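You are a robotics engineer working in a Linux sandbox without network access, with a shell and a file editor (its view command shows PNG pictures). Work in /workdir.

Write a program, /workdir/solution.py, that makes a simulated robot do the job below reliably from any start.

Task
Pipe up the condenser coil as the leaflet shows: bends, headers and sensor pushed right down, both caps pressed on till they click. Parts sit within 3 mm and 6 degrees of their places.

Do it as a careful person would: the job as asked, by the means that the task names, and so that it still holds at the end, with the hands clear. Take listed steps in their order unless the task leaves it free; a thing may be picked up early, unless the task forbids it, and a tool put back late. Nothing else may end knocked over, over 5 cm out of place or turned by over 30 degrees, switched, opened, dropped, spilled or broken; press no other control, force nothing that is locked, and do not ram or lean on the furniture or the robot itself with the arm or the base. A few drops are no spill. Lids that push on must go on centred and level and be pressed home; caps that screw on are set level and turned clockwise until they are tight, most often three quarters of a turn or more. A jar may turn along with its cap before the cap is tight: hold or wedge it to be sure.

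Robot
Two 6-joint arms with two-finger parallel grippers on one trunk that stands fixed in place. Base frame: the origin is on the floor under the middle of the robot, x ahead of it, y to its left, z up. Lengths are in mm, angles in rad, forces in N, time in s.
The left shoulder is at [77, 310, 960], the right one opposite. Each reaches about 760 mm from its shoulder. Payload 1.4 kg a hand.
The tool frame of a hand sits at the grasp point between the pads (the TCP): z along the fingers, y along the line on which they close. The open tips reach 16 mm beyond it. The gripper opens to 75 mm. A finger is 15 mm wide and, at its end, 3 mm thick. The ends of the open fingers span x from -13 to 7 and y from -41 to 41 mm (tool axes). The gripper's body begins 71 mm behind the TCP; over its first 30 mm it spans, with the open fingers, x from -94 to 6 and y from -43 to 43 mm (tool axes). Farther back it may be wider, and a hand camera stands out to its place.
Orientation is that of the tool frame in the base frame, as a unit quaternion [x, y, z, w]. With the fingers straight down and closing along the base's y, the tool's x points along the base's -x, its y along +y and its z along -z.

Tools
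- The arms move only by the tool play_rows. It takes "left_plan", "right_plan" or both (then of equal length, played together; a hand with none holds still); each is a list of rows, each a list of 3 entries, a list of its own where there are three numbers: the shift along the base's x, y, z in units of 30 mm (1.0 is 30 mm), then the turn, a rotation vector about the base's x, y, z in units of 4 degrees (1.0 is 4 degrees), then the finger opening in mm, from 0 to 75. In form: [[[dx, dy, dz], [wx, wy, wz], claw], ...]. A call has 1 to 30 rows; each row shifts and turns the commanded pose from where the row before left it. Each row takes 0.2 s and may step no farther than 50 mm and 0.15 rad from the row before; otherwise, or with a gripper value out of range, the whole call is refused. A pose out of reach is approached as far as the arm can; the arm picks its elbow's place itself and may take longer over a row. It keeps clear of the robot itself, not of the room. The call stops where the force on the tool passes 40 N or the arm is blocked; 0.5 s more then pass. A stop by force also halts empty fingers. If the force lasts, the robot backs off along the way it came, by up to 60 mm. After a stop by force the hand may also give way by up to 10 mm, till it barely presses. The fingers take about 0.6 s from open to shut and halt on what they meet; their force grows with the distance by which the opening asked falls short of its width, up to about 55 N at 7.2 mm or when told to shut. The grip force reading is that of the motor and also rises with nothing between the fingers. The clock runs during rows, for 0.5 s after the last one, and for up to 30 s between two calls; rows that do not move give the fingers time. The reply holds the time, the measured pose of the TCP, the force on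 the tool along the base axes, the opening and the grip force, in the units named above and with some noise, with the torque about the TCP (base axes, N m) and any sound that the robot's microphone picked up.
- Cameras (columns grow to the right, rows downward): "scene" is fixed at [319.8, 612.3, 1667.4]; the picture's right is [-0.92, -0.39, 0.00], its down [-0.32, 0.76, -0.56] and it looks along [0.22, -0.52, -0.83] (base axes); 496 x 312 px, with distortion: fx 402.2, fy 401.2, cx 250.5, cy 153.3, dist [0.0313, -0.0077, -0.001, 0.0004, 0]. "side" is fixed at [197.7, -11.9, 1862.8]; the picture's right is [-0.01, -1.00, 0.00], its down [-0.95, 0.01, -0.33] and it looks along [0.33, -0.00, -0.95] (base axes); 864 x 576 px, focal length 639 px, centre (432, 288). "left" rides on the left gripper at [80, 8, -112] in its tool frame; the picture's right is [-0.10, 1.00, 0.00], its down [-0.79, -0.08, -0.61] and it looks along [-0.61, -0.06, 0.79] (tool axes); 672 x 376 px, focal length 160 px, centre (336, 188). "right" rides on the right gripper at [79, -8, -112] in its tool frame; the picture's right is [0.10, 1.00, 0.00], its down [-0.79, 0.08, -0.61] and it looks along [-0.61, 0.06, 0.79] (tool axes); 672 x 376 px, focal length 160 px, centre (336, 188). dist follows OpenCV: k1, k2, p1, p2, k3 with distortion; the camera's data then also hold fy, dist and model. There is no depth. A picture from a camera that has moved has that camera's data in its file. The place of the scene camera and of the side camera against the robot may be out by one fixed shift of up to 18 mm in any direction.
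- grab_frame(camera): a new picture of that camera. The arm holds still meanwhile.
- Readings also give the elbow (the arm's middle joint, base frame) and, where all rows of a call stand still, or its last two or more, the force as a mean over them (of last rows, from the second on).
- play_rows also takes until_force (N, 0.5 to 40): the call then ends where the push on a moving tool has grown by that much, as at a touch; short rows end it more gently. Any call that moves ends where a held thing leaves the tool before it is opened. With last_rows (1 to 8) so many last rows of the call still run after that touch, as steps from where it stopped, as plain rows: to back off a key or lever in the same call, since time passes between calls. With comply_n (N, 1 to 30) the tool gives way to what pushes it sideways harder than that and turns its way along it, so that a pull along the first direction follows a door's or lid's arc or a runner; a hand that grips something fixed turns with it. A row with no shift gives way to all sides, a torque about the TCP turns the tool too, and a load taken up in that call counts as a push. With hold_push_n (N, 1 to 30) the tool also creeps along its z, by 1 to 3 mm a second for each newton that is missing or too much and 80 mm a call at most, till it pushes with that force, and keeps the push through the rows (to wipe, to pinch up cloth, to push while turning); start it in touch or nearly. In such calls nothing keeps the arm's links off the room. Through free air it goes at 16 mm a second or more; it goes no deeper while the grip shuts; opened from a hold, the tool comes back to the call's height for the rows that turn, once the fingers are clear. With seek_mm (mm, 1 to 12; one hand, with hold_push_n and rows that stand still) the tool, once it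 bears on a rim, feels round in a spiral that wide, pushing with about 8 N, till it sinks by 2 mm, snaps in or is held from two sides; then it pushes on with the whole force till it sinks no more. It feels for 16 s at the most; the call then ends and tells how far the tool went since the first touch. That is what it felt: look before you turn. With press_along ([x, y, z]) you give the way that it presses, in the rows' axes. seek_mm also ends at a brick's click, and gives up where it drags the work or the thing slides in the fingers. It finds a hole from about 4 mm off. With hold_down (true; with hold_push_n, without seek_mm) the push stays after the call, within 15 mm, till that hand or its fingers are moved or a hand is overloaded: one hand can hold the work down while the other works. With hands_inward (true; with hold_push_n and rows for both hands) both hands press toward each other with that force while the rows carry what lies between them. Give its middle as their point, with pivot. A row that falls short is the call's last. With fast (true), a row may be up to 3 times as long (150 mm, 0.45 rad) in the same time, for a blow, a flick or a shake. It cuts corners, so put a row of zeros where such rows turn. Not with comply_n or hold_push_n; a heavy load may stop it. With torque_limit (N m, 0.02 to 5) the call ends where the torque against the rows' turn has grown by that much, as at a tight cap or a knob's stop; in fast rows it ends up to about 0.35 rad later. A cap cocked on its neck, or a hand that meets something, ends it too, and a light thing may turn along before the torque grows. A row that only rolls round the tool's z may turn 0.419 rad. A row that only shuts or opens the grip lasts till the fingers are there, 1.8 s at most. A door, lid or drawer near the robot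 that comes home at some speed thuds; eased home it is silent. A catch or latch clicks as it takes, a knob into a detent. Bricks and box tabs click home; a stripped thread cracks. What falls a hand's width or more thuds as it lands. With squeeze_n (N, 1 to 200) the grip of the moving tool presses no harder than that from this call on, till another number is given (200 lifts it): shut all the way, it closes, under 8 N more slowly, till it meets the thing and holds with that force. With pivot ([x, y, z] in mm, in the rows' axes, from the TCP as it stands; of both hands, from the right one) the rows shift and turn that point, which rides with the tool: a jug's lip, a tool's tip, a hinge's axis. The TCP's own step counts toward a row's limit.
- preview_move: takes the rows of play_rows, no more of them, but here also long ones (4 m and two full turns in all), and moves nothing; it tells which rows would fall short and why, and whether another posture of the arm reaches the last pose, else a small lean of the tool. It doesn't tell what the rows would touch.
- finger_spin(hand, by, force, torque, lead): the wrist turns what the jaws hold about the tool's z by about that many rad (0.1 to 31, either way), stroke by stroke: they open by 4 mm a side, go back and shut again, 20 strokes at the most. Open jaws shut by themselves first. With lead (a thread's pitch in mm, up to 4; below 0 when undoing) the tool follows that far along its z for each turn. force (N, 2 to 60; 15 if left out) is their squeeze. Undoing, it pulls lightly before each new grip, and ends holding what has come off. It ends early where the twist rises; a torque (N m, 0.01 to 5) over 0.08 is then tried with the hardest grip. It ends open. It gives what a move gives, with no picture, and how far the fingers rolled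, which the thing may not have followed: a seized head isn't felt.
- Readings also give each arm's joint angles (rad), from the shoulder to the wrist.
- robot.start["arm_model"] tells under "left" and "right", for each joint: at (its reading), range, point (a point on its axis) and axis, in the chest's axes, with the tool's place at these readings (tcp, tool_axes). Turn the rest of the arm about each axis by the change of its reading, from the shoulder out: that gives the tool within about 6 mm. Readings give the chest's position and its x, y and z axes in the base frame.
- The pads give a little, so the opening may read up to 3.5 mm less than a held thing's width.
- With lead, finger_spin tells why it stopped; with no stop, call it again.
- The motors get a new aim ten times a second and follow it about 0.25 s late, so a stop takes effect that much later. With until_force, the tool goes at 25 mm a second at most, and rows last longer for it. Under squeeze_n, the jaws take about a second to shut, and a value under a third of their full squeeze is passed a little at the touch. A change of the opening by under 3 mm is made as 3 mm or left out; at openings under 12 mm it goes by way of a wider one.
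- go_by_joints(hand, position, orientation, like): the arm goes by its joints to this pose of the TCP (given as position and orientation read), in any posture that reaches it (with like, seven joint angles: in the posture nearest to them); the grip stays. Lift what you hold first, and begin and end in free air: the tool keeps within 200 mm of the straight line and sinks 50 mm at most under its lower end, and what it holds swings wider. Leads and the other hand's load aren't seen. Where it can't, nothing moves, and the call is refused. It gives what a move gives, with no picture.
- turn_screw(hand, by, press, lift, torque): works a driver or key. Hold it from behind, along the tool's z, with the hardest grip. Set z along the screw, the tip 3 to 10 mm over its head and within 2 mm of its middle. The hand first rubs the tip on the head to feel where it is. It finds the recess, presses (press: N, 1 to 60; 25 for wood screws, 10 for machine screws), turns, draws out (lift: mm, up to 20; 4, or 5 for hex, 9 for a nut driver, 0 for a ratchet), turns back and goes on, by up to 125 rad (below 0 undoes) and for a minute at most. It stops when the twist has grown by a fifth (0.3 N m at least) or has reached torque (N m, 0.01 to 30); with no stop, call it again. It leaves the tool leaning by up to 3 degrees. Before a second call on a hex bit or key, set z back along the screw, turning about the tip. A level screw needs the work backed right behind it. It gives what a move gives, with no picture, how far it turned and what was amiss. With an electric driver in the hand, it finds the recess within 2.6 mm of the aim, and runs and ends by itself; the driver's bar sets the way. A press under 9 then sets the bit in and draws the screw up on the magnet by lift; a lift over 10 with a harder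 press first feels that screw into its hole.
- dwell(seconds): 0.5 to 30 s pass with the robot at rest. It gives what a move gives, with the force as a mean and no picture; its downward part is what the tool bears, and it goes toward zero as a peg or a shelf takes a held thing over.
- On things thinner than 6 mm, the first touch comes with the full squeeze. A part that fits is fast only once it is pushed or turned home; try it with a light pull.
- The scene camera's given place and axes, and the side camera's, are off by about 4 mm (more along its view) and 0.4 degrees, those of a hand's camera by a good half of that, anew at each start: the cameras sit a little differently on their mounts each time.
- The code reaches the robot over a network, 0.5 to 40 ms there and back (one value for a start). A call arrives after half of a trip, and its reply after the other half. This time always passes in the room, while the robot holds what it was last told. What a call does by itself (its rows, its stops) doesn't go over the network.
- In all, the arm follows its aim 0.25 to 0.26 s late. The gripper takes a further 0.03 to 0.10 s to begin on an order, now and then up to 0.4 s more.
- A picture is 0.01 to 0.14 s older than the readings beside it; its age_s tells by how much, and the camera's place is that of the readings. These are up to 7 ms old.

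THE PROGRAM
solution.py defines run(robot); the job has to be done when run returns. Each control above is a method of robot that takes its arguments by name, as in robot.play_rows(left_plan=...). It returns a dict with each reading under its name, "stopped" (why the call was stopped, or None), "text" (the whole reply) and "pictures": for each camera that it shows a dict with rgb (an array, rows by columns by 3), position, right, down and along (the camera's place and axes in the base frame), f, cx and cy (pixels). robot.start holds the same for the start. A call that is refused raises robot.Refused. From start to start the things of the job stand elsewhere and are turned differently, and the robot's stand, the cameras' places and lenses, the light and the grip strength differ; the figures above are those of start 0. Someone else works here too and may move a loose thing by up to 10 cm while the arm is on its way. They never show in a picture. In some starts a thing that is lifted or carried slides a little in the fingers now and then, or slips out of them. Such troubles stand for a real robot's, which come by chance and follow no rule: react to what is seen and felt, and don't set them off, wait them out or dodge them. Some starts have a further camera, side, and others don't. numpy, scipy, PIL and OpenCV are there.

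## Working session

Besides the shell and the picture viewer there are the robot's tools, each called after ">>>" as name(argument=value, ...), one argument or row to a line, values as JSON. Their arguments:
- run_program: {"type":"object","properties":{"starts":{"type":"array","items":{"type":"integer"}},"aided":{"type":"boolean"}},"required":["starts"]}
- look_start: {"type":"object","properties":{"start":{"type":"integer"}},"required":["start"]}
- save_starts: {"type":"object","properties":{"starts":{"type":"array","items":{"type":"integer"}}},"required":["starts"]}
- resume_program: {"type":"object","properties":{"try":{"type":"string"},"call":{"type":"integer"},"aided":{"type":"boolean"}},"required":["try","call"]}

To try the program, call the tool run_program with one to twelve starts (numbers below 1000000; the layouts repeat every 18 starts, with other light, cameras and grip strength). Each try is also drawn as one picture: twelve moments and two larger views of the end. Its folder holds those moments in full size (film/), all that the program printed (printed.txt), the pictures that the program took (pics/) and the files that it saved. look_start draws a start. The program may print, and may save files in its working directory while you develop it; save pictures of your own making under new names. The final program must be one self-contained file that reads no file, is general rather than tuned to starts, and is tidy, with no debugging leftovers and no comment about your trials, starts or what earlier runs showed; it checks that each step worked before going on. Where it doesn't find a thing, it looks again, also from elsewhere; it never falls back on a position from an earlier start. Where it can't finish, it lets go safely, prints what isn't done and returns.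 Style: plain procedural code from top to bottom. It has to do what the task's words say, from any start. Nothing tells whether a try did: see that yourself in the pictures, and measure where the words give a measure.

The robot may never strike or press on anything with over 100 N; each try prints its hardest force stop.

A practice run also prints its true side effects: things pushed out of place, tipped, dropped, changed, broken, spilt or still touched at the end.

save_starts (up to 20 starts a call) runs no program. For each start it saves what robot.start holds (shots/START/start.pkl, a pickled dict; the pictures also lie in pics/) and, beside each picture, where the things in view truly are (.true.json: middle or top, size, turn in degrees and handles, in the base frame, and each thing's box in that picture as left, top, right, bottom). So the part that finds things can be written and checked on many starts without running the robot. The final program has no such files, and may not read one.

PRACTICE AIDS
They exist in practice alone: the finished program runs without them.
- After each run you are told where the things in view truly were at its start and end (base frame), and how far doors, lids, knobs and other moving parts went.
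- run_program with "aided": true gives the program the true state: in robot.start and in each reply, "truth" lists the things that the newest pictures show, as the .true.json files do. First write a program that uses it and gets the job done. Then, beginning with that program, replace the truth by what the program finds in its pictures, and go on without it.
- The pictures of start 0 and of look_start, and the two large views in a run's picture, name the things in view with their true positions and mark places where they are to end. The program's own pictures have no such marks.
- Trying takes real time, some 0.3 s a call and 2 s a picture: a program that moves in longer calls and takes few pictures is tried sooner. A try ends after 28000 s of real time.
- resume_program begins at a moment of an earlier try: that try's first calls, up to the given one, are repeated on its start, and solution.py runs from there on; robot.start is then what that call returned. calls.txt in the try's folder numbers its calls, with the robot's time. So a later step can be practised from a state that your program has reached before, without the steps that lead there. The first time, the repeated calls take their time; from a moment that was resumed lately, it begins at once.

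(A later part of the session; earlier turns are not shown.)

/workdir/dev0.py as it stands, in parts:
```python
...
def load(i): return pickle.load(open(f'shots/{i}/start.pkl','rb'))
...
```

```bash
cd /workdir; mkdir -p src; cat > src/base0.py <<'E'
import pickle, time
import numpy as np, cv2
from scipy.spatial.transform import Rotation as Rot
np.set_printoptions(precision=2,suppress=True,linewidth=200)
SIDE={'left':1,'right':-1}
LOW=np.array([-2.583,-1.535,0.24,-1.535,0.035,-2.059]); HIGH=np.array([3.019,2.059,3.054,1.535,3.106,2.059])
UPPER,FORE,WRIST,HAND,OFFSET=264.0,252.2,73.85,166.45,43.85
def rot(axis,a):
    c,s=np.cos(a),np.sin(a)
    return np.array({'x':[[1,0,0],[0,c,-s],[0,s,c]],'y':[[c,0,s],[0,1,0],[-s,0,c]],'z':[[c,-s,0],[s,c,0],[0,0,1]]}[axis])
def fk(hand,q):
    s=SIDE[hand]; A=rot('z',-s*q[0]); b=q[1]+q[2]-0.24; f=q[1]+q[2]+q[3]
    w=np.array([20+UPPER*np.sin(q[1])+FORE*np.sin(b)+WRIST*np.sin(f),0,UPPER*np.cos(q[1])+FORE*np.cos(b)+WRIST*np.cos(f)])
    R=A@rot('y',f)@rot('x',-s*(q[4]-np.pi/2))@rot('z',-s*q[5])
    return np.array([60,300*s,960.])+A@w+R@[OFFSET,0,HAND],R
def ik(hand,p,R):
    s=SIDE[hand]; w=p-R@[OFFSET,0,HAND]-[60,300*s,960.]
    az=np.arctan2(w[1],w[0]); M=rot('z',-az)@R
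    f=np.arctan2(M[0,2],M[2,2])%(2*np.pi); b=-np.arcsin(M[1,2]); c=np.arctan2(M[1,0],M[1,1])
    r=np.hypot(w[0],w[1])-20-WRIST*np.sin(f); h=w[2]-WRIST*np.cos(f); d=np.hypot(r,h)
    e=np.arccos(np.clip((d*d-UPPER**2-FORE**2)/(2*UPPER*FORE),-1,1))
    q2=np.arctan2(r,h)-np.arctan2(FORE*np.sin(e),UPPER+FORE*np.cos(e))
    q=np.array([-s*az,q2,e+0.24,f-q2-e-0.24,np.pi/2-s*b,-s*c])
    return q,UPPER+FORE-d
def tool(az,tilt,roll):
    "fingers lean by tilt toward azimuth az; roll 0 has the camera underneath"
    return rot('z',np.radians(az))@rot('y',np.pi-np.radians(tilt))@rot('z',np.radians(roll))
def pose(r,hand): return np.array(r[hand+'_position'],float),Rot.from_quat(r[hand+'_orientation']).as_matrix()
def joints(r,hand): return np.delete(np.array(r[hand+'_joint angles']),2)
LOG=[]
class S: pass
def begin(robot):
    S.robot=robot; S.r=robot.start
    S.cmd={h:pose(robot.start,h) for h in SIDE}; S.grip={h:75. for h in SIDE}
def play(hand,poses,grip=None,**kw):
    if grip is not None: S.grip[hand]=grip
    rows=[];p0,R0=S.cmd[hand]
    for p,R in poses:
        rows.append([((p-p0)/30).tolist(),(Rot.from_matrix(R@R0.T).as_rotvec(degrees=True)/4).tolist(),float(S.grip[hand])]); p0,R0=p,R
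    S.cmd[hand]=(p0,R0)
    for k in range(0,len(rows),30):
        S.r=S.robot.play_rows(**{hand+'_plan':rows[k:k+30]},**kw)
        if S.r['stopped']: print('STOP',S.r['stopped'])
    return S.r
def path(hand,p,R,step=35,turn=0.12):
    q0,_=ik(hand,*S.cmd[hand]); q1,m=ik(hand,p,R)
    if m<0 or (q1<LOW).any() or (q1>HIGH).any(): print('UNREACH',q1,m)
    n=1
    while True:
        P=[fk(hand,q0+(q1-q0)*k/n) for k in range(n)]+[(p,R)]
        if all(np.linalg.norm(a[0]-b[0])<=step and Rot.from_matrix(a[1]@b[1].T).magnitude()<=turn for a,b in zip(P,P[1:])): return P[1:]
        n+=1
def line(hand,p,R,step=10,turn=0.08):
    p0,R0=S.cmd[hand]; w=Rot.from_matrix(R@R0.T).as_rotvec()
    n=int(max(1,np.ceil(np.linalg.norm(p-p0)/step),np.ceil(np.linalg.norm(w)/turn)))
    return [(p0+(p-p0)*k/n,Rot.from_rotvec(w*k/n).as_matrix()@R0) for k in range(1,n+1)]
def report(hand,tag=''):
    p,R=pose(S.r,hand); pc,Rc=S.cmd[hand]; q=joints(S.r,hand)
    print(tag,'t',S.r['time'],'p',p,'dp',p-pc,'dR',Rot.from_matrix(R@Rc.T).as_rotvec(degrees=True),'dq',np.degrees(q-ik(hand,pc,Rc)[0]),'fk',fk(hand,q)[0]-p,'F',np.array(S.r[hand+'_contact_force']),'w',S.r[hand+'_width'],flush=True)
def snap(cam,tag=''):
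    r=S.robot.grab_frame(camera=cam); LOG.append((tag,cam,r,{h:S.cmd[h] for h in SIDE})); return r['pictures'][cam]
def dump(): pickle.dump(LOG,open('log.pkl','wb'))
E
cat > src/e1.py <<'E'
def run(robot):
    begin(robot); h='left'
    def go(p,az,t,roll,tag):
        play(h,path(h,np.array(p,float),tool(az,t,roll))); report(h,tag); snap(h,tag)
    go([450,300,1000],0,15,0,'a')
    print(S.r['text'],S.r.keys(),list(S.r.get('pictures',{})))
    for k in range(3):
        play(h,[S.cmd[h]]); report(h,'still')
    go([520,160,900],-10,20,0,'b')
    go([600,160,940],-10,35,0,'c')
    go([640,160,900],-10,45,0,'d')
    go([660,150,900],0,45,90,'e')
    go([660,150,900],0,45,-90,'f')
    go([660,150,950],0,45,0,'g')
    go([670,280,930],0,45,-90,'h')
    go([600,330,880],0,35,0,'i')
    go([450,300,1000],0,15,0,'j')
    for d in ([1,0,0],[0,1,0],[0,0,1]):
        for s in (1,1,1,1,-1,-1,-1,-1,-1,-1):
            p,R=S.cmd[h]; play(h,[(p+np.array(d)*s*1.5,R)]); report(h,str(d)+str(s))
    dump()
E
cat src/base0.py src/e1.py > solution.py; python3 - <<'E'
from solution import *
for h in SIDE:
    q=np.array([.3,.5,1.2,.4,1.2,.7]); print(ik(h,*fk(h,q)))
for a in [([450,300,1000],0,15,0),([520,160,900],-10,20,0),([600,160,940],-10,35,0),([640,160,900],-10,45,0),([660,150,900],0,45,90),([660,150,900],0,45,-90),([660,150,950],0,45,0),([670,280,930],0,45,-90),([600,330,880],0,35,0)]:
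    print(a,ik('left',np.array(a[0],float),tool(*a[1:])))
E
```

```text
(array([0.3, 0.5, 1.2, 0.4, 1.2, 0.7]), np.float64(58.30079823460494))
(array([0.3, 0.5, 1.2, 0.4, 1.2, 0.7]), np.float64(58.30079823460494))
([450, 300, 1000], 0, 15, 0) (array([-0.  ,  0.39,  1.26,  1.23,  1.57, -0.  ]), np.float64(65.68538903401361))
([520, 160, 900], -10, 20, 0) (array([0.3 , 0.69, 1.2 , 0.9 , 1.61, 0.12]), np.float64(58.778787898138944))
([600, 160, 940], -10, 35, 0) (array([0.26, 0.77, 0.99, 0.77, 1.62, 0.07]), np.float64(35.41096391849675))
([640, 160, 900], -10, 45, 0) (array([0.25, 0.8 , 1.18, 0.38, 1.62, 0.05]), np.float64(56.054111748806065))
([660, 150, 900], 0, 45, 90) (array([ 0.38,  0.88,  1.15,  0.36,  1.84, -1.29]), np.float64(52.92858086043782))
([660, 150, 900], 0, 45, -90) (array([0.22, 0.77, 1.37, 0.24, 1.72, 1.73]), np.float64(79.72623151550079))
([660, 150, 950], 0, 45, 0) (array([0.28, 0.95, 0.71, 0.72, 1.77, 0.2 ]), np.float64(14.386680392785024))
([670, 280, 930], 0, 45, -90) (array([-0.05,  0.73,  1.32,  0.32,  1.54,  1.54]), np.float64(72.84256722077117))
([600, 330, 880], 0, 35, 0) (array([-0.06,  0.72,  1.32,  0.49,  1.54, -0.05]), np.float64(73.70530570957874))
```

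>>> run_program(
  starts=[0],
  aided=true,
)

```text
start 0: the program ran to its end; ended at 52 s after 53 calls; force stops 0; side effects: none; picture: runs/003_start0/film.png
truly, at the start (base frame, mm): copper coil bend middle [491.0, 237.0, 761.0], turned -173.0 degrees; copper coil bend middle [496.0, 159.0, 766.0], turned -7.0 degrees; copper coil bend middle [491.0, 118.0, 766.0], turned -7.0 degrees; copper coil bend middle [486.0, 76.0, 766.0], turned -7.0 degrees; copper coil bend middle [481.0, 34.0, 766.0], turned -7.0 degrees; copper coil bend middle [475.0, -7.0, 766.0], turned -7.0 degrees; copper coil bend middle [470.0, -49.0, 766.0], turned -7.0 degrees; copper coil bend middle [465.0, -91.0, 766.0], turned -7.0 degrees; copper coil bend middle [460.0, -132.0, 766.0], turned -7.0 degrees; copper coil bend middle [455.0, -174.0, 766.0], turned -7.0 degrees; inlet header middle [676.0, 309.0, 793.0], turned 4.0 degrees; outlet header middle [655.0, -204.0, 793.0], turned 0.0 degrees; yellow coil sensor middle [515.0, -306.0, 767.0], turned -168.0 degrees; red header cap middle [538.0, 388.0, 749.0], turned -148.0 degrees; blue header cap middle [776.0, -257.0, 749.0], turned -102.0 degrees
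truly, at the end (base frame, mm): copper coil bend middle [491.0, 237.0, 761.0], turned -173.0 degrees; copper coil bend middle [496.0, 159.0, 766.0], turned -7.0 degrees; copper coil bend middle [491.0, 118.0, 766.0], turned -7.0 degrees; copper coil bend middle [486.0, 76.0, 766.0], turned -7.0 degrees; copper coil bend middle [481.0, 34.0, 766.0], turned -7.0 degrees; copper coil bend middle [475.0, -7.0, 766.0], turned -7.0 degrees; copper coil bend middle [470.0, -49.0, 766.0], turned -7.0 degrees; copper coil bend middle [465.0, -91.0, 766.0], turned -7.0 degrees; copper coil bend middle [460.0, -132.0, 766.0], turned -7.0 degrees; copper coil bend middle [455.0, -174.0, 766.0], turned -7.0 degrees; inlet header middle [676.0, 309.0, 793.0], turned 4.0 degrees; outlet header middle [655.0, -204.0, 793.0], turned 0.0 degrees; yellow coil sensor middle [515.0, -306.0, 767.0], turned -168.0 degrees; red header cap middle [538.0, 388.0, 749.0], turned -148.0 degrees; blue header cap middle [776.0, -257.0, 749.0], turned -102.0 degrees; header holder block middle [676.0, 309.0, 747.0], turned -86.0 degrees
.07] dq [-0.07  0.92 -0.14  0.21 -0.39  0.14] fk [-0.05 -0.06 -0.2 ] F [2.3 0.6 1. ] w 75.0
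[0, 1, 0]-1 t 42.6 p [447.3 301.5 995.1] dp [ 0.3  0.  -4.9] dR [-0.34  0.86 -0.04] dq [-0.18  0.93 -0.15  0.21 -0.45 -0.07] fk [-0.05 -0.03 -0.4 ] F [ 2.3 -0.4  1. ] w 75.0
[0, 1, 0]-1 t 43.4 p [447.3 301.2 995. ] dp [ 0.3  1.2 -5. ] dR [-0.34  0.86 -0.04] dq [-0.29  0.93 -0.15  0.21 -0.5  -0.29] fk [-0.05 -0.51 -0.3 ] F [2.7 1.6 1. ] w 75.0
[0, 1, 0]-1 t 44.1 p [447.1 300.4 994.9] dp [ 0.1  1.9 -5.1] dR [-0.34  0.86 -0.04] dq [-0.51  0.93 -0.15  0.21 -0.56 -0.39] fk [ 0.15  0.2  -0.2 ] F [-0.2 -0.3 -2. ] w 75.0
[0, 1, 0]-1 t 44.9 p [447.4 298.6 995.2] dp [ 0.4  1.6 -4.8] dR [-0.45  0.86 -0.06] dq [-0.44  0.92 -0.14  0.21 -0.62 -0.43] fk [-0.15 -0.06 -0.5 ] F [1.8 1.  1.4] w 75.0
[0, 0, 1]1 t 45.6 p [447.4 298.6 995.2] dp [ 0.4  1.6 -6.3] dR [-0.45  0.86 -0.06] dq [-0.44  0.86  0.28 -0.16 -0.62 -0.43] fk [-0.15 -0.06 -0.5 ] F [ 0.4  1.  -0.6] w 75.0
[0, 0, 1]1 t 46.3 p [446.7 297.8 995.7] dp [-0.3  0.8 -7.3] dR [-0.45  0.99 -0.06] dq [-0.33  0.69  0.48 -0.3  -0.62 -0.32] fk [ 0.33 -0.13  0.74] F [ 3.4 -0.1  0.2] w 75.0
[0, 0, 1]1 t 47.1 p [446.3 297.7 996.2] dp [-0.7  0.7 -8.3] dR [-0.44  1.11 -0.17] dq [-0.33  0.74  0.86 -0.5  -0.62 -0.32] fk [ 0.28 -0.02 -0.28] F [-0.9  0.9 -1.1] w 75.0
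[0, 0, 1]1 t 47.8 p [447.3 297.8 999.1] dp [ 0.3  0.8 -6.9] dR [-0.45  0.75 -0.06] dq [-0.33  0.67  0.56 -0.47 -0.62 -0.32] fk [ 0.25 -0.13  0.16] F [-1.2  0.5 -1.9] w 75.0
[0, 0, 1]-1 t 48.6 p [447.3 297.7 999.1] dp [ 0.3  0.7 -5.4] dR [-0.45  0.75 -0.06] dq [-0.33  0.74  0.12 -0.1  -0.62 -0.32] fk [ 0.25 -0.03  0.16] F [1.1 0.7 0.4] w 75.0
[0, 0, 1]-1 t 49.3 p [447.5 297.7 999.1] dp [ 0.5  0.7 -3.9] dR [-0.45  0.75 -0.06] dq [-0.33  0.69 -0.32  0.27 -0.62 -0.32] fk [-0.02 -0.03  0.89] F [3.3 0.8 0.9] w 75.0
[0, 0, 1]-1 t 50.0 p [447.8 297.7 999.2] dp [ 0.8  0.7 -2.3] dR [-0.44  0.64 -0.17] dq [-0.33  0.86 -0.63  0.47 -0.62 -0.32] fk [ 0.08 -0.03 -0.42] F [2.4 0.5 1.1] w 75.0
[0, 0, 1]-1 t 50.8 p [447.6 297.9 996.8] dp [ 0.6  0.9 -3.2] dR [-0.44  0.75 -0.17] dq [-0.33  0.81 -0.55  0.44 -0.62 -0.32] fk [ 0.06 -0.23  0.43] F [3.5 0.3 2.6] w 75.0
[0, 0, 1]-1 t 51.5 p [446.8 297.9 994.7] dp [-0.2  0.9 -3.8] dR [-0.44  0.86 -0.17] dq [-0.33  0.81 -0.4   0.46 -0.62 -0.32] fk [ 0.2  -0.23  0.34] F [2.1 0.6 2.1] w 75.0
[0, 0, 1]-1 t 52.3 p [447.5 298.  993.5] dp [ 0.5  1.  -3.5] dR [-0.44  0.86 -0.17] dq [-0.33  0.92 -0.47  0.42 -0.62 -0.32] fk [-0.01 -0.33 -0.31] F [2.8 1.6 1. ] w 75.0
```

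```bash
cd /workdir; ls runs/003_start0 runs/003_start0/pics; head -62 runs/003_start0/printed.txt | cut -c1-220 | sed 's/fk.*F /F /'
```

```text
runs/003_start0:
calls.txt
film
film.png
log.pkl
pics
printed.txt
solution.py

runs/003_start0/pics:
000_left.json
000_left.png
000_right.json
000_right.png
000_scene.json
000_scene.png
000_side.json
000_side.png
002_left.json
002_left.png
008_left.json
008_left.png
010_left.json
010_left.png
012_left.json
012_left.png
015_left.json
015_left.png
018_left.json
018_left.png
020_left.json
020_left.png
023_left.json
023_left.png
025_left.json
025_left.png
028_left.json
028_left.png
a t 2.2 p [ 450.8  304.6 1003.8] dp [0.8 4.6 3.8] dR [ 0.23 -0.06  0.03] dq [-0.57  0.46 -1.5   1.11  0.13 -0.57] F [-5.8  0.  -2.6] w 75.0
time: 2.2
left_position: [450.8, 304.6, 1003.8]
left_orientation: [0.0, 0.991, 0.002, 0.131]
left_contact_force: [-5.8, 0.0, -2.6]
left_torque: [0.01, 0.04, -0.04]
left_width: 75.0
left_finger_force: 0.0
left_joint angles: [-0.01, 0.401, 0.0, 1.234, 1.246, 1.573, -0.01]
left_elbow: [183.1, 301.0, 1202.9]
right_position: [253.8, -474.3, 1007.4]
right_orientation: [0.002, 1.0, -0.006, -0.002]
right_contact_force: [0.0, 0.3, 0.6]
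right_torque: [0.04, 0.02, 0.03]
right_width: 75.0
right_finger_force: 0.1
right_joint angles: [-0.627, 0.087, 0.0, 1.627, 1.424, 1.583, -0.621]
right_elbow: [94.9, -324.9, 1223.0]
left joints allow a turn about the tool's z of: [2.094, -2.094]
chest position: [-0.0, -0.1, 960.0]
chest axes: [[1.0, 0.0, 0.0], [0.0, 1.0, 0.0], [0.0, 0.0, 1.0]] dict_keys(['stopped', 'text', 'time', 'left_position', 'left_orientation', 'left_contact_force', 'left_torque', 'left_width', 'left_finger_force', 'left_joi
still t 3.0 p [ 450.8  304.5 1003.9] dp [0.8 4.5 3.9] dR [ 0.23 -0.06  0.03] dq [-0.57  0.46 -1.5   1.11  0.01 -0.57] F [-3.8  0.6 -2.1] w 75.0
still t 3.7 p [ 450.9  304.4 1004. ] dp [0.9 4.4 4. ] dR [ 0.23 -0.06  0.03] dq [-0.57  0.46 -1.62  1.11  0.01 -0.57] F [-3.2  0.8 -1.3] w 75.0
still t 4.5 p [ 450.9  304.4 1004. ] dp [0.9 4.4 4. ] dR [ 0.23 -0.06  0.03] dq [-0.57  0.46 -1.62  1.11  0.01 -0.57] F [-2.9  0.1 -1. ] w 75.0
b t 6.2 p [517.6 160.  904.3] dp [-2.4  0.   4.3] dR [-0.16  0.12 -0.28] dq [ 0.03 -0.7  -0.    0.64 -0.25 -0.14] F [-3.3  0.6  0.5] w 75.0
c t 7.4 p [596.5 156.6 943.2] dp [-3.5 -3.4  3.2] dR [-0.33  0.2   0.02] dq [ 0.34 -0.59  0.27  0.35 -0.09  0.54] F [ 1.  -0.3  0.5] w 75.0
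d t 8.4 p [641.4 156.4 909.7] dp [ 1.4 -3.6  9.7] dR [-0.66 -0.66  0.06] dq [ 0.2  -0.55 -0.86  0.57 -0.13  0.54] F [-1.9  0.6  1.6] w 75.0
e t 11.7 p [660.1 151.8 905.4] dp [0.1 1.8 5.4] dR [-0.64 -0.08  0.26] dq [-0.3  -0.59 -0.22  0.55 -0.38  0.45] F [-7.7  2.9 -0.5] w 75.0
f t 17.7 p [643.4 196.8 877.5] dp [-16.6  46.8 -22.5] dR [8.29 6.32 3.52] dq [-2.39 -0.39  0.59  6.91  6.05 -3.73] F [-4.8  6.7  4.5] w 75.0
g t 21.1 p [662.4 152.2 956. ] dp [2.4 2.2 6. ] dR [-0.75 -0.54  0.31] dq [-0.36 -0.06 -1.    0.27 -0.43  0.41] F [-3.4  0.5 -1.6] w 75.0
h t 24.5 p [669.6 278.5 920.4] dp [-0.4 -1.5 -9.6] dR [ 0.56  0.87 -0.29] dq [ 0.25  0.95 -0.1   0.02  0.48 -0.55] F [ 7.3 -0.1  0.4] w 75.0
i t 27.9 p [600.8 326.6 871.5] dp [ 0.8 -3.4 -8.5] dR [-0.29  0.7   0.15] dq [ 0.36  1.22 -0.59 -0.04  0.17  0.64] F [-0.4 -1.  -1.3] w 75.0
j t 29.9 p [450.7 301.2 993. ] dp [ 0.7  1.2 -7. ] dR [-0.33  0.75 -0.16] dq [-0.4   0.69  0.62 -0.61 -0.5  -0.4 ] F [3.6 0.8 1.5] w 75.0
[1, 0, 0]1 t 30.7 p [450.7 301.1 993. ] dp [-0.8  1.1 -7. ] dR [-0.44  0.75 -0.17] dq [-0.29  0.43  0.92 -0.53 -0.5  -0.4 ] F [-4.   0.3 -3.4] w 75.0
[1, 0, 0]1 t 31.5 p [451.5 301.3 995.2] dp [-1.5  1.3 -4.8] dR [-0.44  0.41 -0.17] dq [-0.29  0.05  1.06 -0.58 -0.5  -0.4 ] F [-2.1  0.8 -1.5] w 75.0
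[1, 0, 0]1 t 32.2 p [453.4 301.4 997.8] dp [-1.1  1.4 -2.2] dR [-0.44  0.05 -0.17] dq [-0.29 -0.34  1.03 -0.68 -0.5  -0.4 ] F [-2.5  0.1 -2.2] w 75.0
[1, 0, 0]1 t 33.0 p [ 455.5  300.8 1000.6] dp [-0.5  0.8  0.6] dR [-0.44 -0.4  -0.17] dq [-0.29 -0.55  0.66 -0.5  -0.5  -0.29] F [-0.2  0.  -0.4] w 75.0
[1, 0, 0]-1 t 33.7 p [ 455.5  300.8 1000.6] dp [1.  0.8 0.6] dR [-0.44 -0.4  -0.17] dq [-0.29 -0.16  0.11 -0.34 -0.5  -0.29] F [-1.4  0.8  0. ] w 75.0
[1, 0, 0]-1 t 34.5 p [ 455.4  300.8 1000.6] dp [2.4 0.8 0.6] dR [-0.44 -0.4  -0.17] dq [-0.29  0.22 -0.43 -0.17 -0.5  -0.29] F [ 0.8 -0.5  2.5] w 75.0
[1, 0, 0]-1 t 35.2 p [453.6 300.8 999. ] dp [ 2.1  0.8 -1. ] dR [-0.45  0.05 -0.06] dq [-0.29  0.6  -0.57 -0.02 -0.5  -0.29] F [-0.2  1.3 -0.2] w 75.0
[1, 0, 0]-1 t 35.9 p [451.3 300.5 995.9] dp [ 1.3  0.5 -4.1] dR [-0.34  0.64 -0.04] dq [-0.29  0.86 -0.3   0.14 -0.5  -0.29] F [6.2 0.2 2.8] w 75.0
[1, 0, 0]-1 t 36.7 p [449.6 300.6 995. ] dp [ 1.1  0.6 -5. ] dR [-0.45  0.86 -0.06] dq [-0.29  1.07 -0.31  0.17 -0.5  -0.29] F [3.5 0.2 1.3] w 75.0
[1, 0, 0]-1 t 37.4 p [447.7 300.5 994.9] dp [ 0.7  0.5 -5.1] dR [-0.45  0.99 -0.06] dq [-0.17  1.04 -0.38  0.32 -0.5  -0.29] F [ 3.8 -0.4  1.5] w 75.0
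[0, 1, 0]1 t 38.2 p [447.3 301.2 995. ] dp [ 0.3 -0.3 -5. ] dR [-0.45  0.99 -0.06] dq [-0.06  0.93 -0.15  0.21 -0.45 -0.07] F [3.1 0.2 1.5] w 75.0
[0, 1, 0]1 t 38.9 p [447.2 302.2 995. ] dp [ 0.2 -0.8 -5. ] dR [-0.36  0.99  0.07] dq [-0.07  0.92 -0.14  0.21 -0.39  0.14] F [2.  0.  0.3] w 75.0
[0, 1, 0]1 t 39.6 p [447.2 302.7 995. ] dp [ 0.2 -1.8 -5. ] dR [-0.36  0.99  0.07] dq [ 0.09  0.92 -0.14  0.2  -0.33  0.36] F [2.7 0.3 0.5] w 75.0
[0, 1, 0]1 t 40.4 p [447.2 303.4 995. ] dp [ 0.2 -2.6 -5. ] dR [-0.37  0.99  0.18] dq [ 0.2   0.91 -0.13  0.2  -0.27  0.46] F [ 0.9 -0.9  0.1] w 75.0
[0, 1, 0]-1 t 41.1 p [447.3 302.7 994.9] dp [ 0.3 -1.8 -5.1] dR [-0.36  0.86  0.07] dq [ 0.09  0.92 -0.14  0.2  -0.33  0.24] F [ 2.1  0.2 -0.1] w 75.0
[0, 1, 0]-1 t 41.9 p [447.3 302.3 994.9] dp [ 0.3 -0.7 -5.1] dR [-0.36  0.86  0.07] dq [-0.07  0.92 -0.14  0.21 -0.39  0.14] F [2.3 0.6 1. ] w 75.0
[0, 1, 0]-1 t 42.6 p [447.3 301.5 995.1] dp [ 0.3  0.  -4.9] dR [-0.34  0.86 -0.04] dq [-0.18  0.93 -0.15  0.21 -0.45 -0.07] F [ 2.3 -0.4  1. ] w 75.0
[0, 1, 0]-1 t 43.4 p [447.3 301.2 995. ] dp [ 0.3  1.2 -5. ] dR [-0.34  0.86 -0.04] dq [-0.29  0.93 -0.15  0.21 -0.5  -0.29] F [2.7 1.6 1. ] w 75.0
[0, 1, 0]-1 t 44.1 p [447.1 300.4 994.9] dp [ 0.1  1.9 -5.1] dR [-0.34  0.86 -0.04] dq [-0.51  0.93 -0.15  0.21 -0.56 -0.39] F [-0.2 -0.3 -2. ] w 75.0
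[0, 1, 0]-1 t 44.9 p [447.4 298.6 995.2] dp [ 0.4  1.6 -4.8] dR [-0.45  0.86 -0.06] dq [-0.44  0.92 -0.14  0.21 -0.62 -0.43] F [1.8 1.  1.4] w 75.0
[0, 0, 1]1 t 45.6 p [447.4 298.6 995.2] dp [ 0.4  1.6 -6.3] dR [-0.45  0.86 -0.06] dq [-0.44  0.86  0.28 -0.16 -0.62 -0.43] F [ 0.4  1.  -0.6] w 75.0
[0, 0, 1]1 t 46.3 p [446.7 297.8 995.7] dp [-0.3  0.8 -7.3] dR [-0.45  0.99 -0.06] dq [-0.33  0.69  0.48 -0.3  -0.62 -0.32] F [ 3.4 -0.1  0.2] w 75.0
[0, 0, 1]1 t 47.1 p [446.3 297.7 996.2] dp [-0.7  0.7 -8.3] dR [-0.44  1.11 -0.17] dq [-0.33  0.74  0.86 -0.5  -0.62 -0.32] F [-0.9  0.9 -1.1] w 75.0
[0, 0, 1]1 t 47.8 p [447.3 297.8 999.1] dp [ 0.3  0.8 -6.9] dR [-0.45  0.75 -0.06] dq [-0.33  0.67  0.56 -0.47 -0.62 -0.32] F [-1.2  0.5 -1.9] w 75.0
[0, 0, 1]-1 t 48.6 p [447.3 297.7 999.1] dp [ 0.3  0.7 -5.4] dR [-0.45  0.75 -0.06] dq [-0.33  0.74  0.12 -0.1  -0.62 -0.32] F [1.1 0.7 0.4] w 75.0
[0, 0, 1]-1 t 49.3 p [447.5 297.7 999.1] dp [ 0.5  0.7 -3.9] dR [-0.45  0.75 -0.06] dq [-0.33  0.69 -0.32  0.27 -0.62 -0.32] F [3.3 0.8 0.9] w 75.0
[0, 0, 1]-1 t 50.0 p [447.8 297.7 999.2] dp [ 0.8  0.7 -2.3] dR [-0.44  0.64 -0.17] dq [-0.33  0.86 -0.63  0.47 -0.62 -0.32] F [2.4 0.5 1.1] w 75.0
[0, 0, 1]-1 t 50.8 p [447.6 297.9 996.8] dp [ 0.6  0.9 -3.2] dR [-0.44  0.75 -0.17] dq [-0.33  0.81 -0.55  0.44 -0.62 -0.32] F [3.5 0.3 2.6] w 75.0
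[0, 0, 1]-1 t 51.5 p [446.8 297.9 994.7] dp [-0.2  0.9 -3.8] dR [-0.44  0.86 -0.17] dq [-0.33  0.81 -0.4   0.46 -0.62 -0.32] F [2.1 0.6 2.1] w 75.0
```

```bash
cd /workdir; cat > mont.py <<'E'
import sys,cv2,numpy as np
def mont(ims,cols,out,labels=None):
    ims=[cv2.imread(i) if isinstance(i,str) else i for i in ims]
    h=max(i.shape[0] for i in ims); w=max(i.shape[1] for i in ims)
    rows=(len(ims)+cols-1)//cols; M=np.zeros((rows*h,cols*w,3),np.uint8)
    for k,i in enumerate(ims):
        y,x=k//cols*h,k%cols*w; M[y:y+i.shape[0],x:x+i.shape[1]]=i
        if labels: cv2.putText(M,str(labels[k]),(x+4,y+18),0,.6,(0,255,255),2)
    cv2.imwrite(out,M)
E
python3 - <<'E'
from mont import *
import glob
f=sorted(glob.glob('runs/003_start0/pics/0*_left.png'))[2:10]
mont(f,2,'v/a.png',list('bcdefghi'))
E
cat runs/003_start0/calls.txt | sed -n 12,22p
```

```text
12 11.7 s play_rows
13 11.7 s grab_frame
14 17.7 s play_rows
15 17.7 s grab_frame
16 21.1 s play_rows
17 21.1 s grab_frame
18 24.5 s play_rows
19 24.6 s grab_frame
20 27.9 s play_rows
21 28.0 s grab_frame
22 29.9 s play_rows
```

View /workdir/v/a.png

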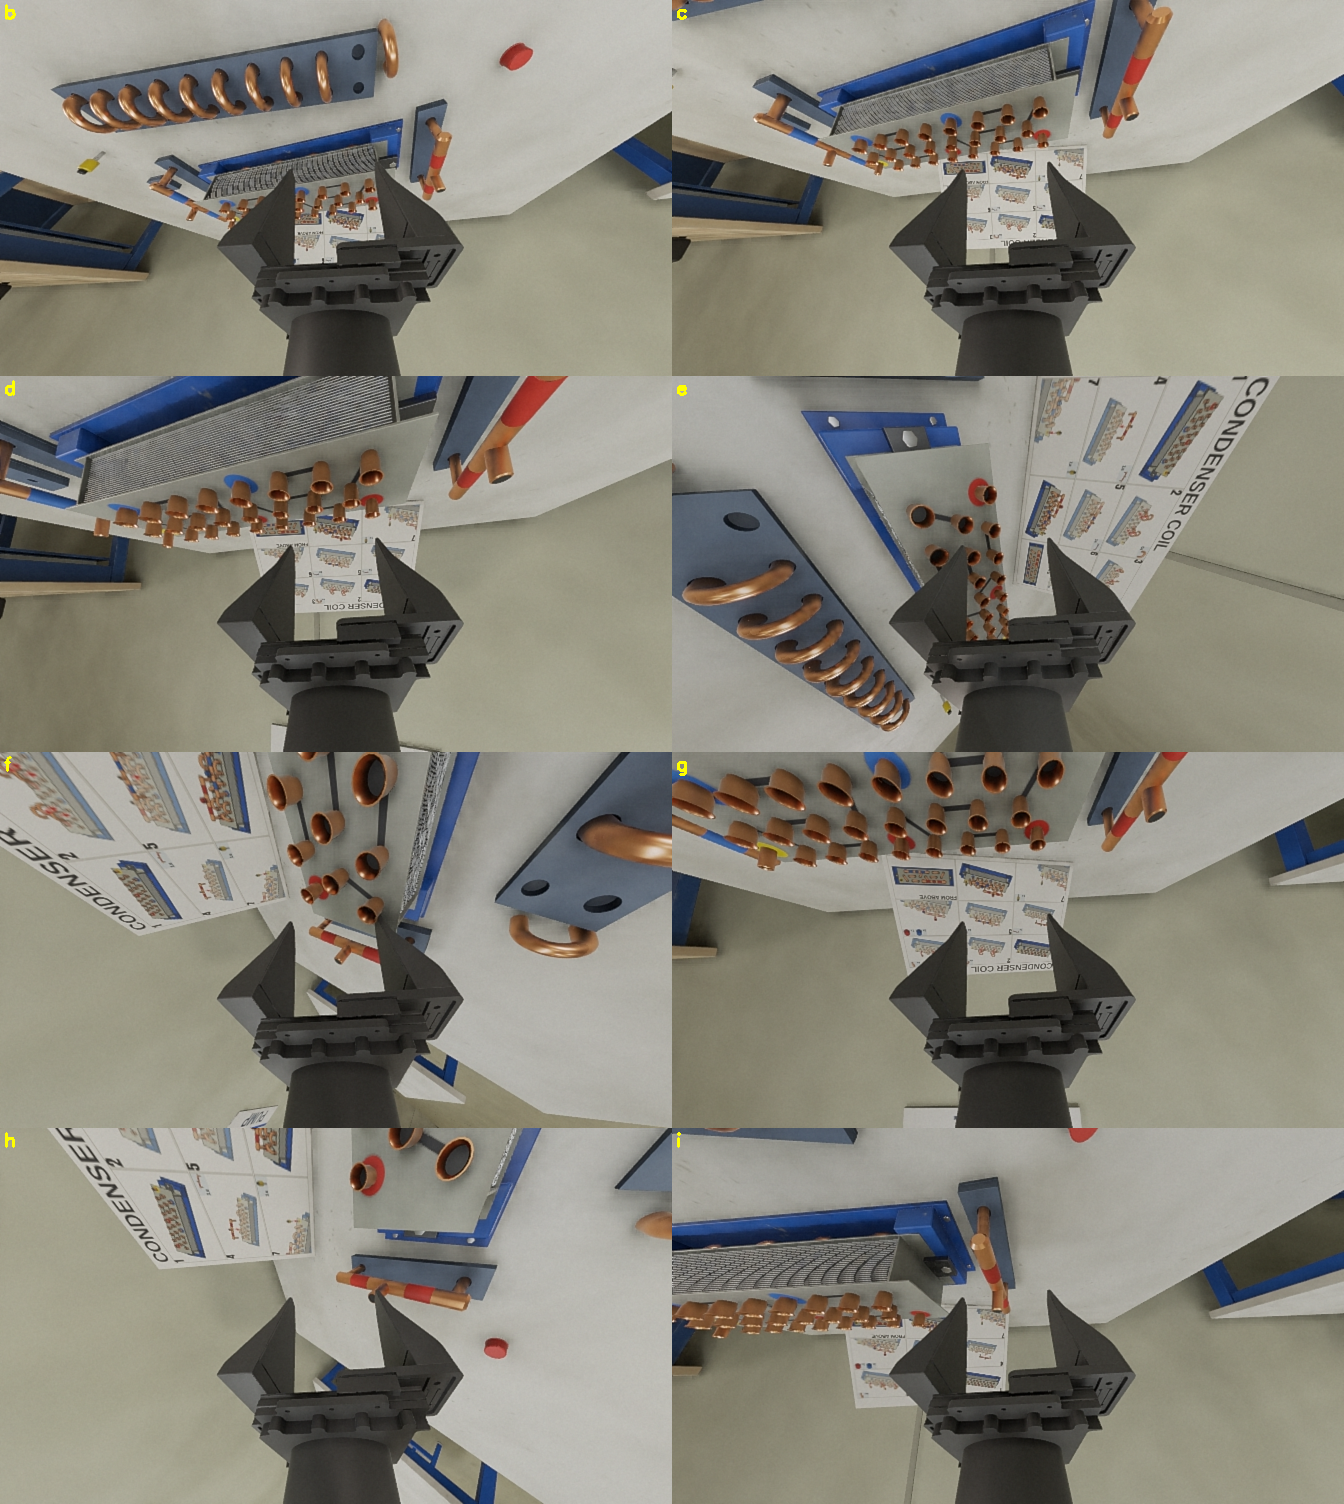

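```bash
cd /workdir; cat >> src/base0.py <<'E'
def jac(hand,q):
    p,R=fk(hand,q); J=np.zeros((6,6))
    for k in range(6):
        d=np.zeros(6); d[k]=1e-5; p1,R1=fk(hand,q+d)
        J[:3,k]=(p1-p)/1e-5/1000; J[3:,k]=Rot.from_matrix(R1@R.T).as_rotvec()/1e-5
    return J
E
python3 - <<'E'
exec(open('src/base0.py').read())
L=pickle.load(open('runs/003_start0/log.pkl','rb'))
for tag,cam,r,cmd in L:
    q=joints(r,'left'); dq=q-ik('left',*cmd['left'])[0]
    tau=jac('left',q).T@np.r_[r['left_contact_force'],r['left_torque']]
    print(tag,'dq',np.degrees(dq),'tau',tau,'K',tau/dq)
    p,R=pose(r,'left'); c=r['pictures'][cam]
    print('     cam',R.T@(c['position']-p),R.T@c['along']*100,R.T@c['right']*100,c['f'],c['age_s'])
from mont import *
def cr(f,x0,y0,x1,y1,s): return cv2.resize(cv2.imread(f)[y0:y1,x0:x1],None,fx=s,fy=s,interpolation=cv2.INTER_CUBIC)
P='runs/003_start0/pics/%03d_left.png'
import glob
f=sorted(glob.glob('runs/003_start0/pics/0*_left.png'))[2:10]
mont([cr(f[4],250,0,430,180,4),cr(f[6],330,0,510,180,4),cr(f[2],250,50,430,180,4),cr(f[4],490,60,670,210,4)],2,'v/a.png')
E
```

```text
Traceback (most recent call last):
  File "<stdin>", line 4, in <module>
  File "<string>", line 29, in joints
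KeyError: 'left_joint angles'
```

View /workdir/v/a.png

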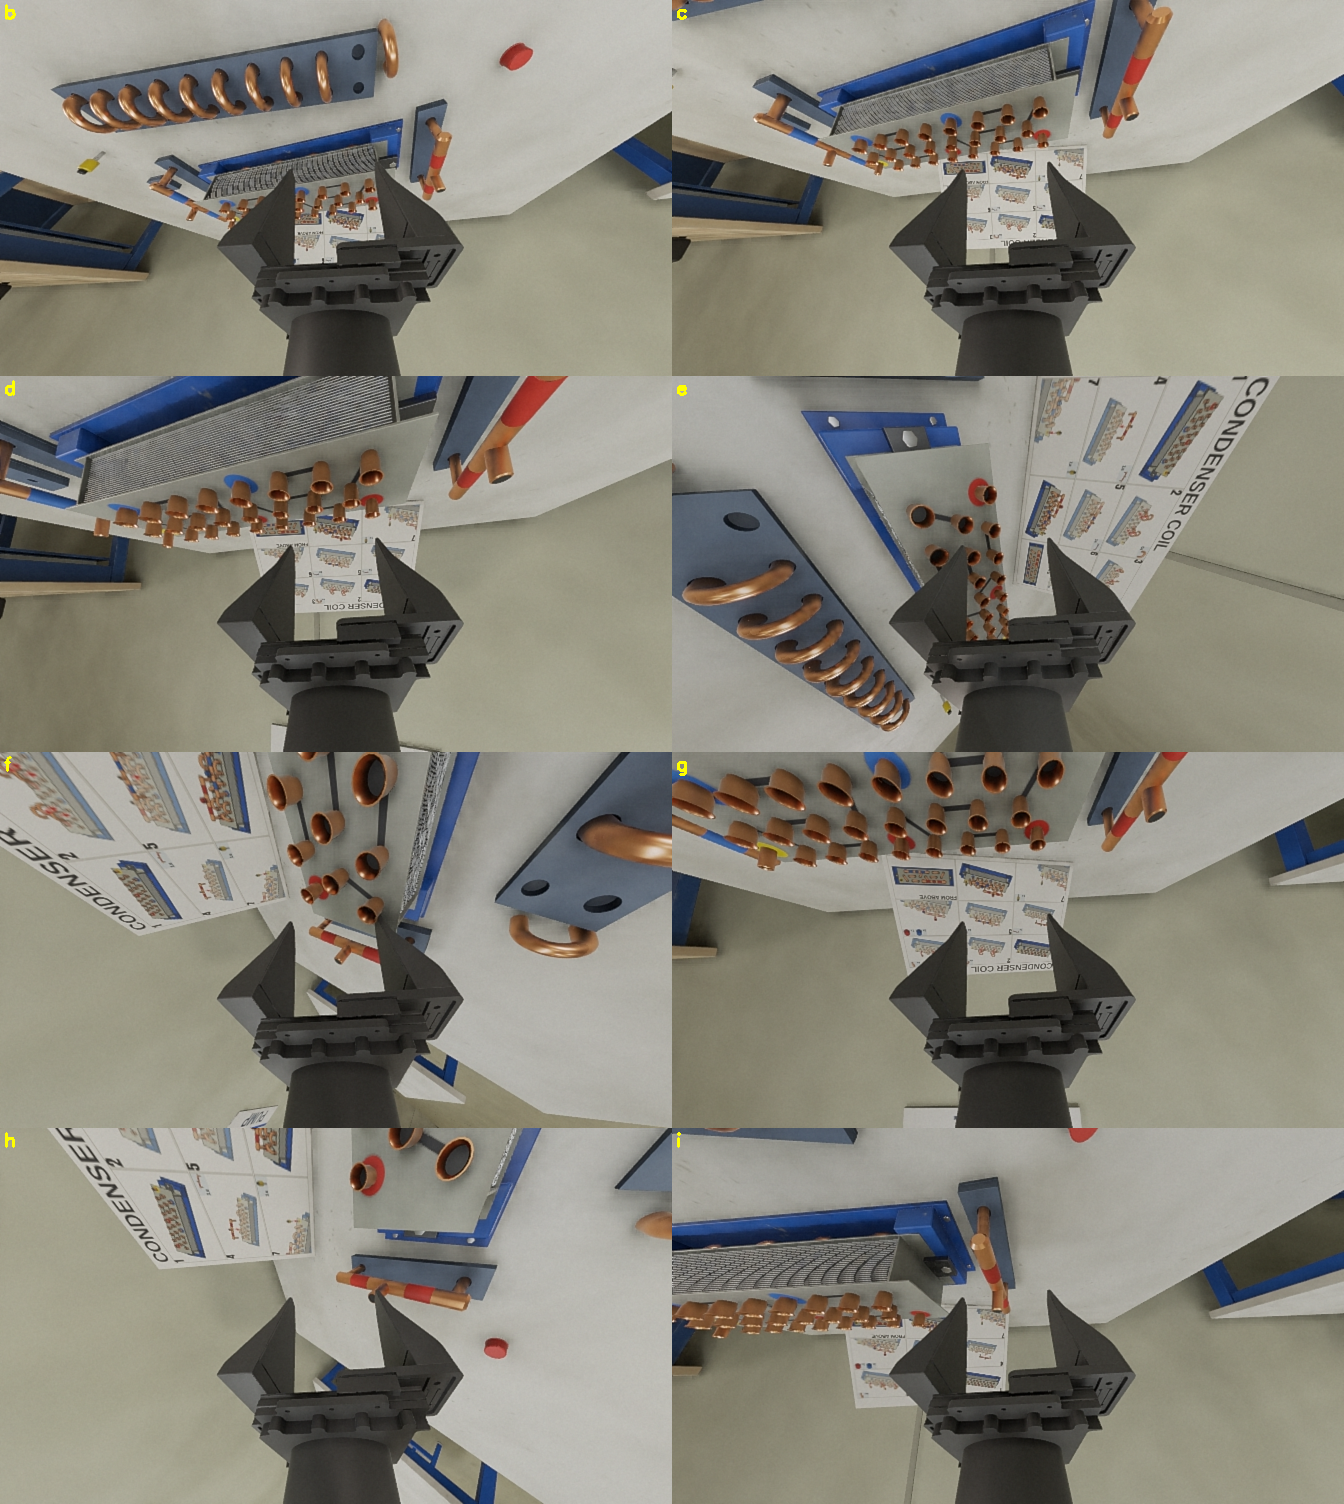

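```bash
cd /workdir; python3 - <<'E'
exec(open('src/base0.py').read())
L=pickle.load(open('runs/003_start0/log.pkl','rb'))
r=L[0][2]; print(r.keys(), r['text']); print(str(r.get('truth'))[:300])
for tag,cam,r,cmd in L:
    c=r['pictures'][cam]; print(tag,c['position'],c['along'],c['age_s'])
from mont import *
def cr(f,x0,y0,x1,y1,s): return cv2.resize(cv2.imread(f)[y0:y1,x0:x1],None,fx=s,fy=s,interpolation=cv2.INTER_CUBIC)
import glob
f=sorted(glob.glob('runs/003_start0/pics/0*_left.png'))[2:10]
mont([cr(f[4],250,0,430,130,4),cr(f[6],330,0,510,130,4),cr(f[2],250,50,430,180,4),cr(f[4],490,80,670,210,4)],2,'v/a.png')
E
```

```text
dict_keys(['stopped', 'text', 'taken', 'truth', 'pictures']) taken
[{'name': 'copper coil bend', 'centre': [491.0, 237.0, 761.0], 'size': [51.0, 13.0, 43.0], 'yaw': -173.0, 'tilt': 0, 'foot_top_z': [740.0, 783.0]}, {'name': 'copper coil bend', 'centre': [496.0, 159.0, 766.0], 'size': [51.0, 13.0, 43.0], 'yaw': -7.0, 'tilt': 0, 'foot_top_z': [745.0, 788.0]}, {'name'
a [ 344.9  311.9 1091.3] [ 0.79 -0.06 -0.61] 0.111
b [407.6 187.9 982.5] [ 0.82 -0.21 -0.54] 0.122
c [471.  187.1 989.4] [ 0.93 -0.23 -0.3 ] 0.116
d [509.1 187.3 930.5] [ 0.97 -0.23 -0.11] 0.101
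e [585.9 231.5 988.9] [ 0.52 -0.61 -0.59] 0.119
f [572.  101.6 946.7] [ 0.5   0.72 -0.48] 0.123
g [526.7 159.2 977.7] [ 0.99 -0.05 -0.12] 0.116
h [585.4 198.2 994.2] [ 0.6   0.61 -0.52] 0.11
i [471.8 333.7 919.1] [ 0.95 -0.06 -0.31] 0.127
j [ 345.7  309.7 1081.7] [ 0.78 -0.07 -0.62] 0.117
```

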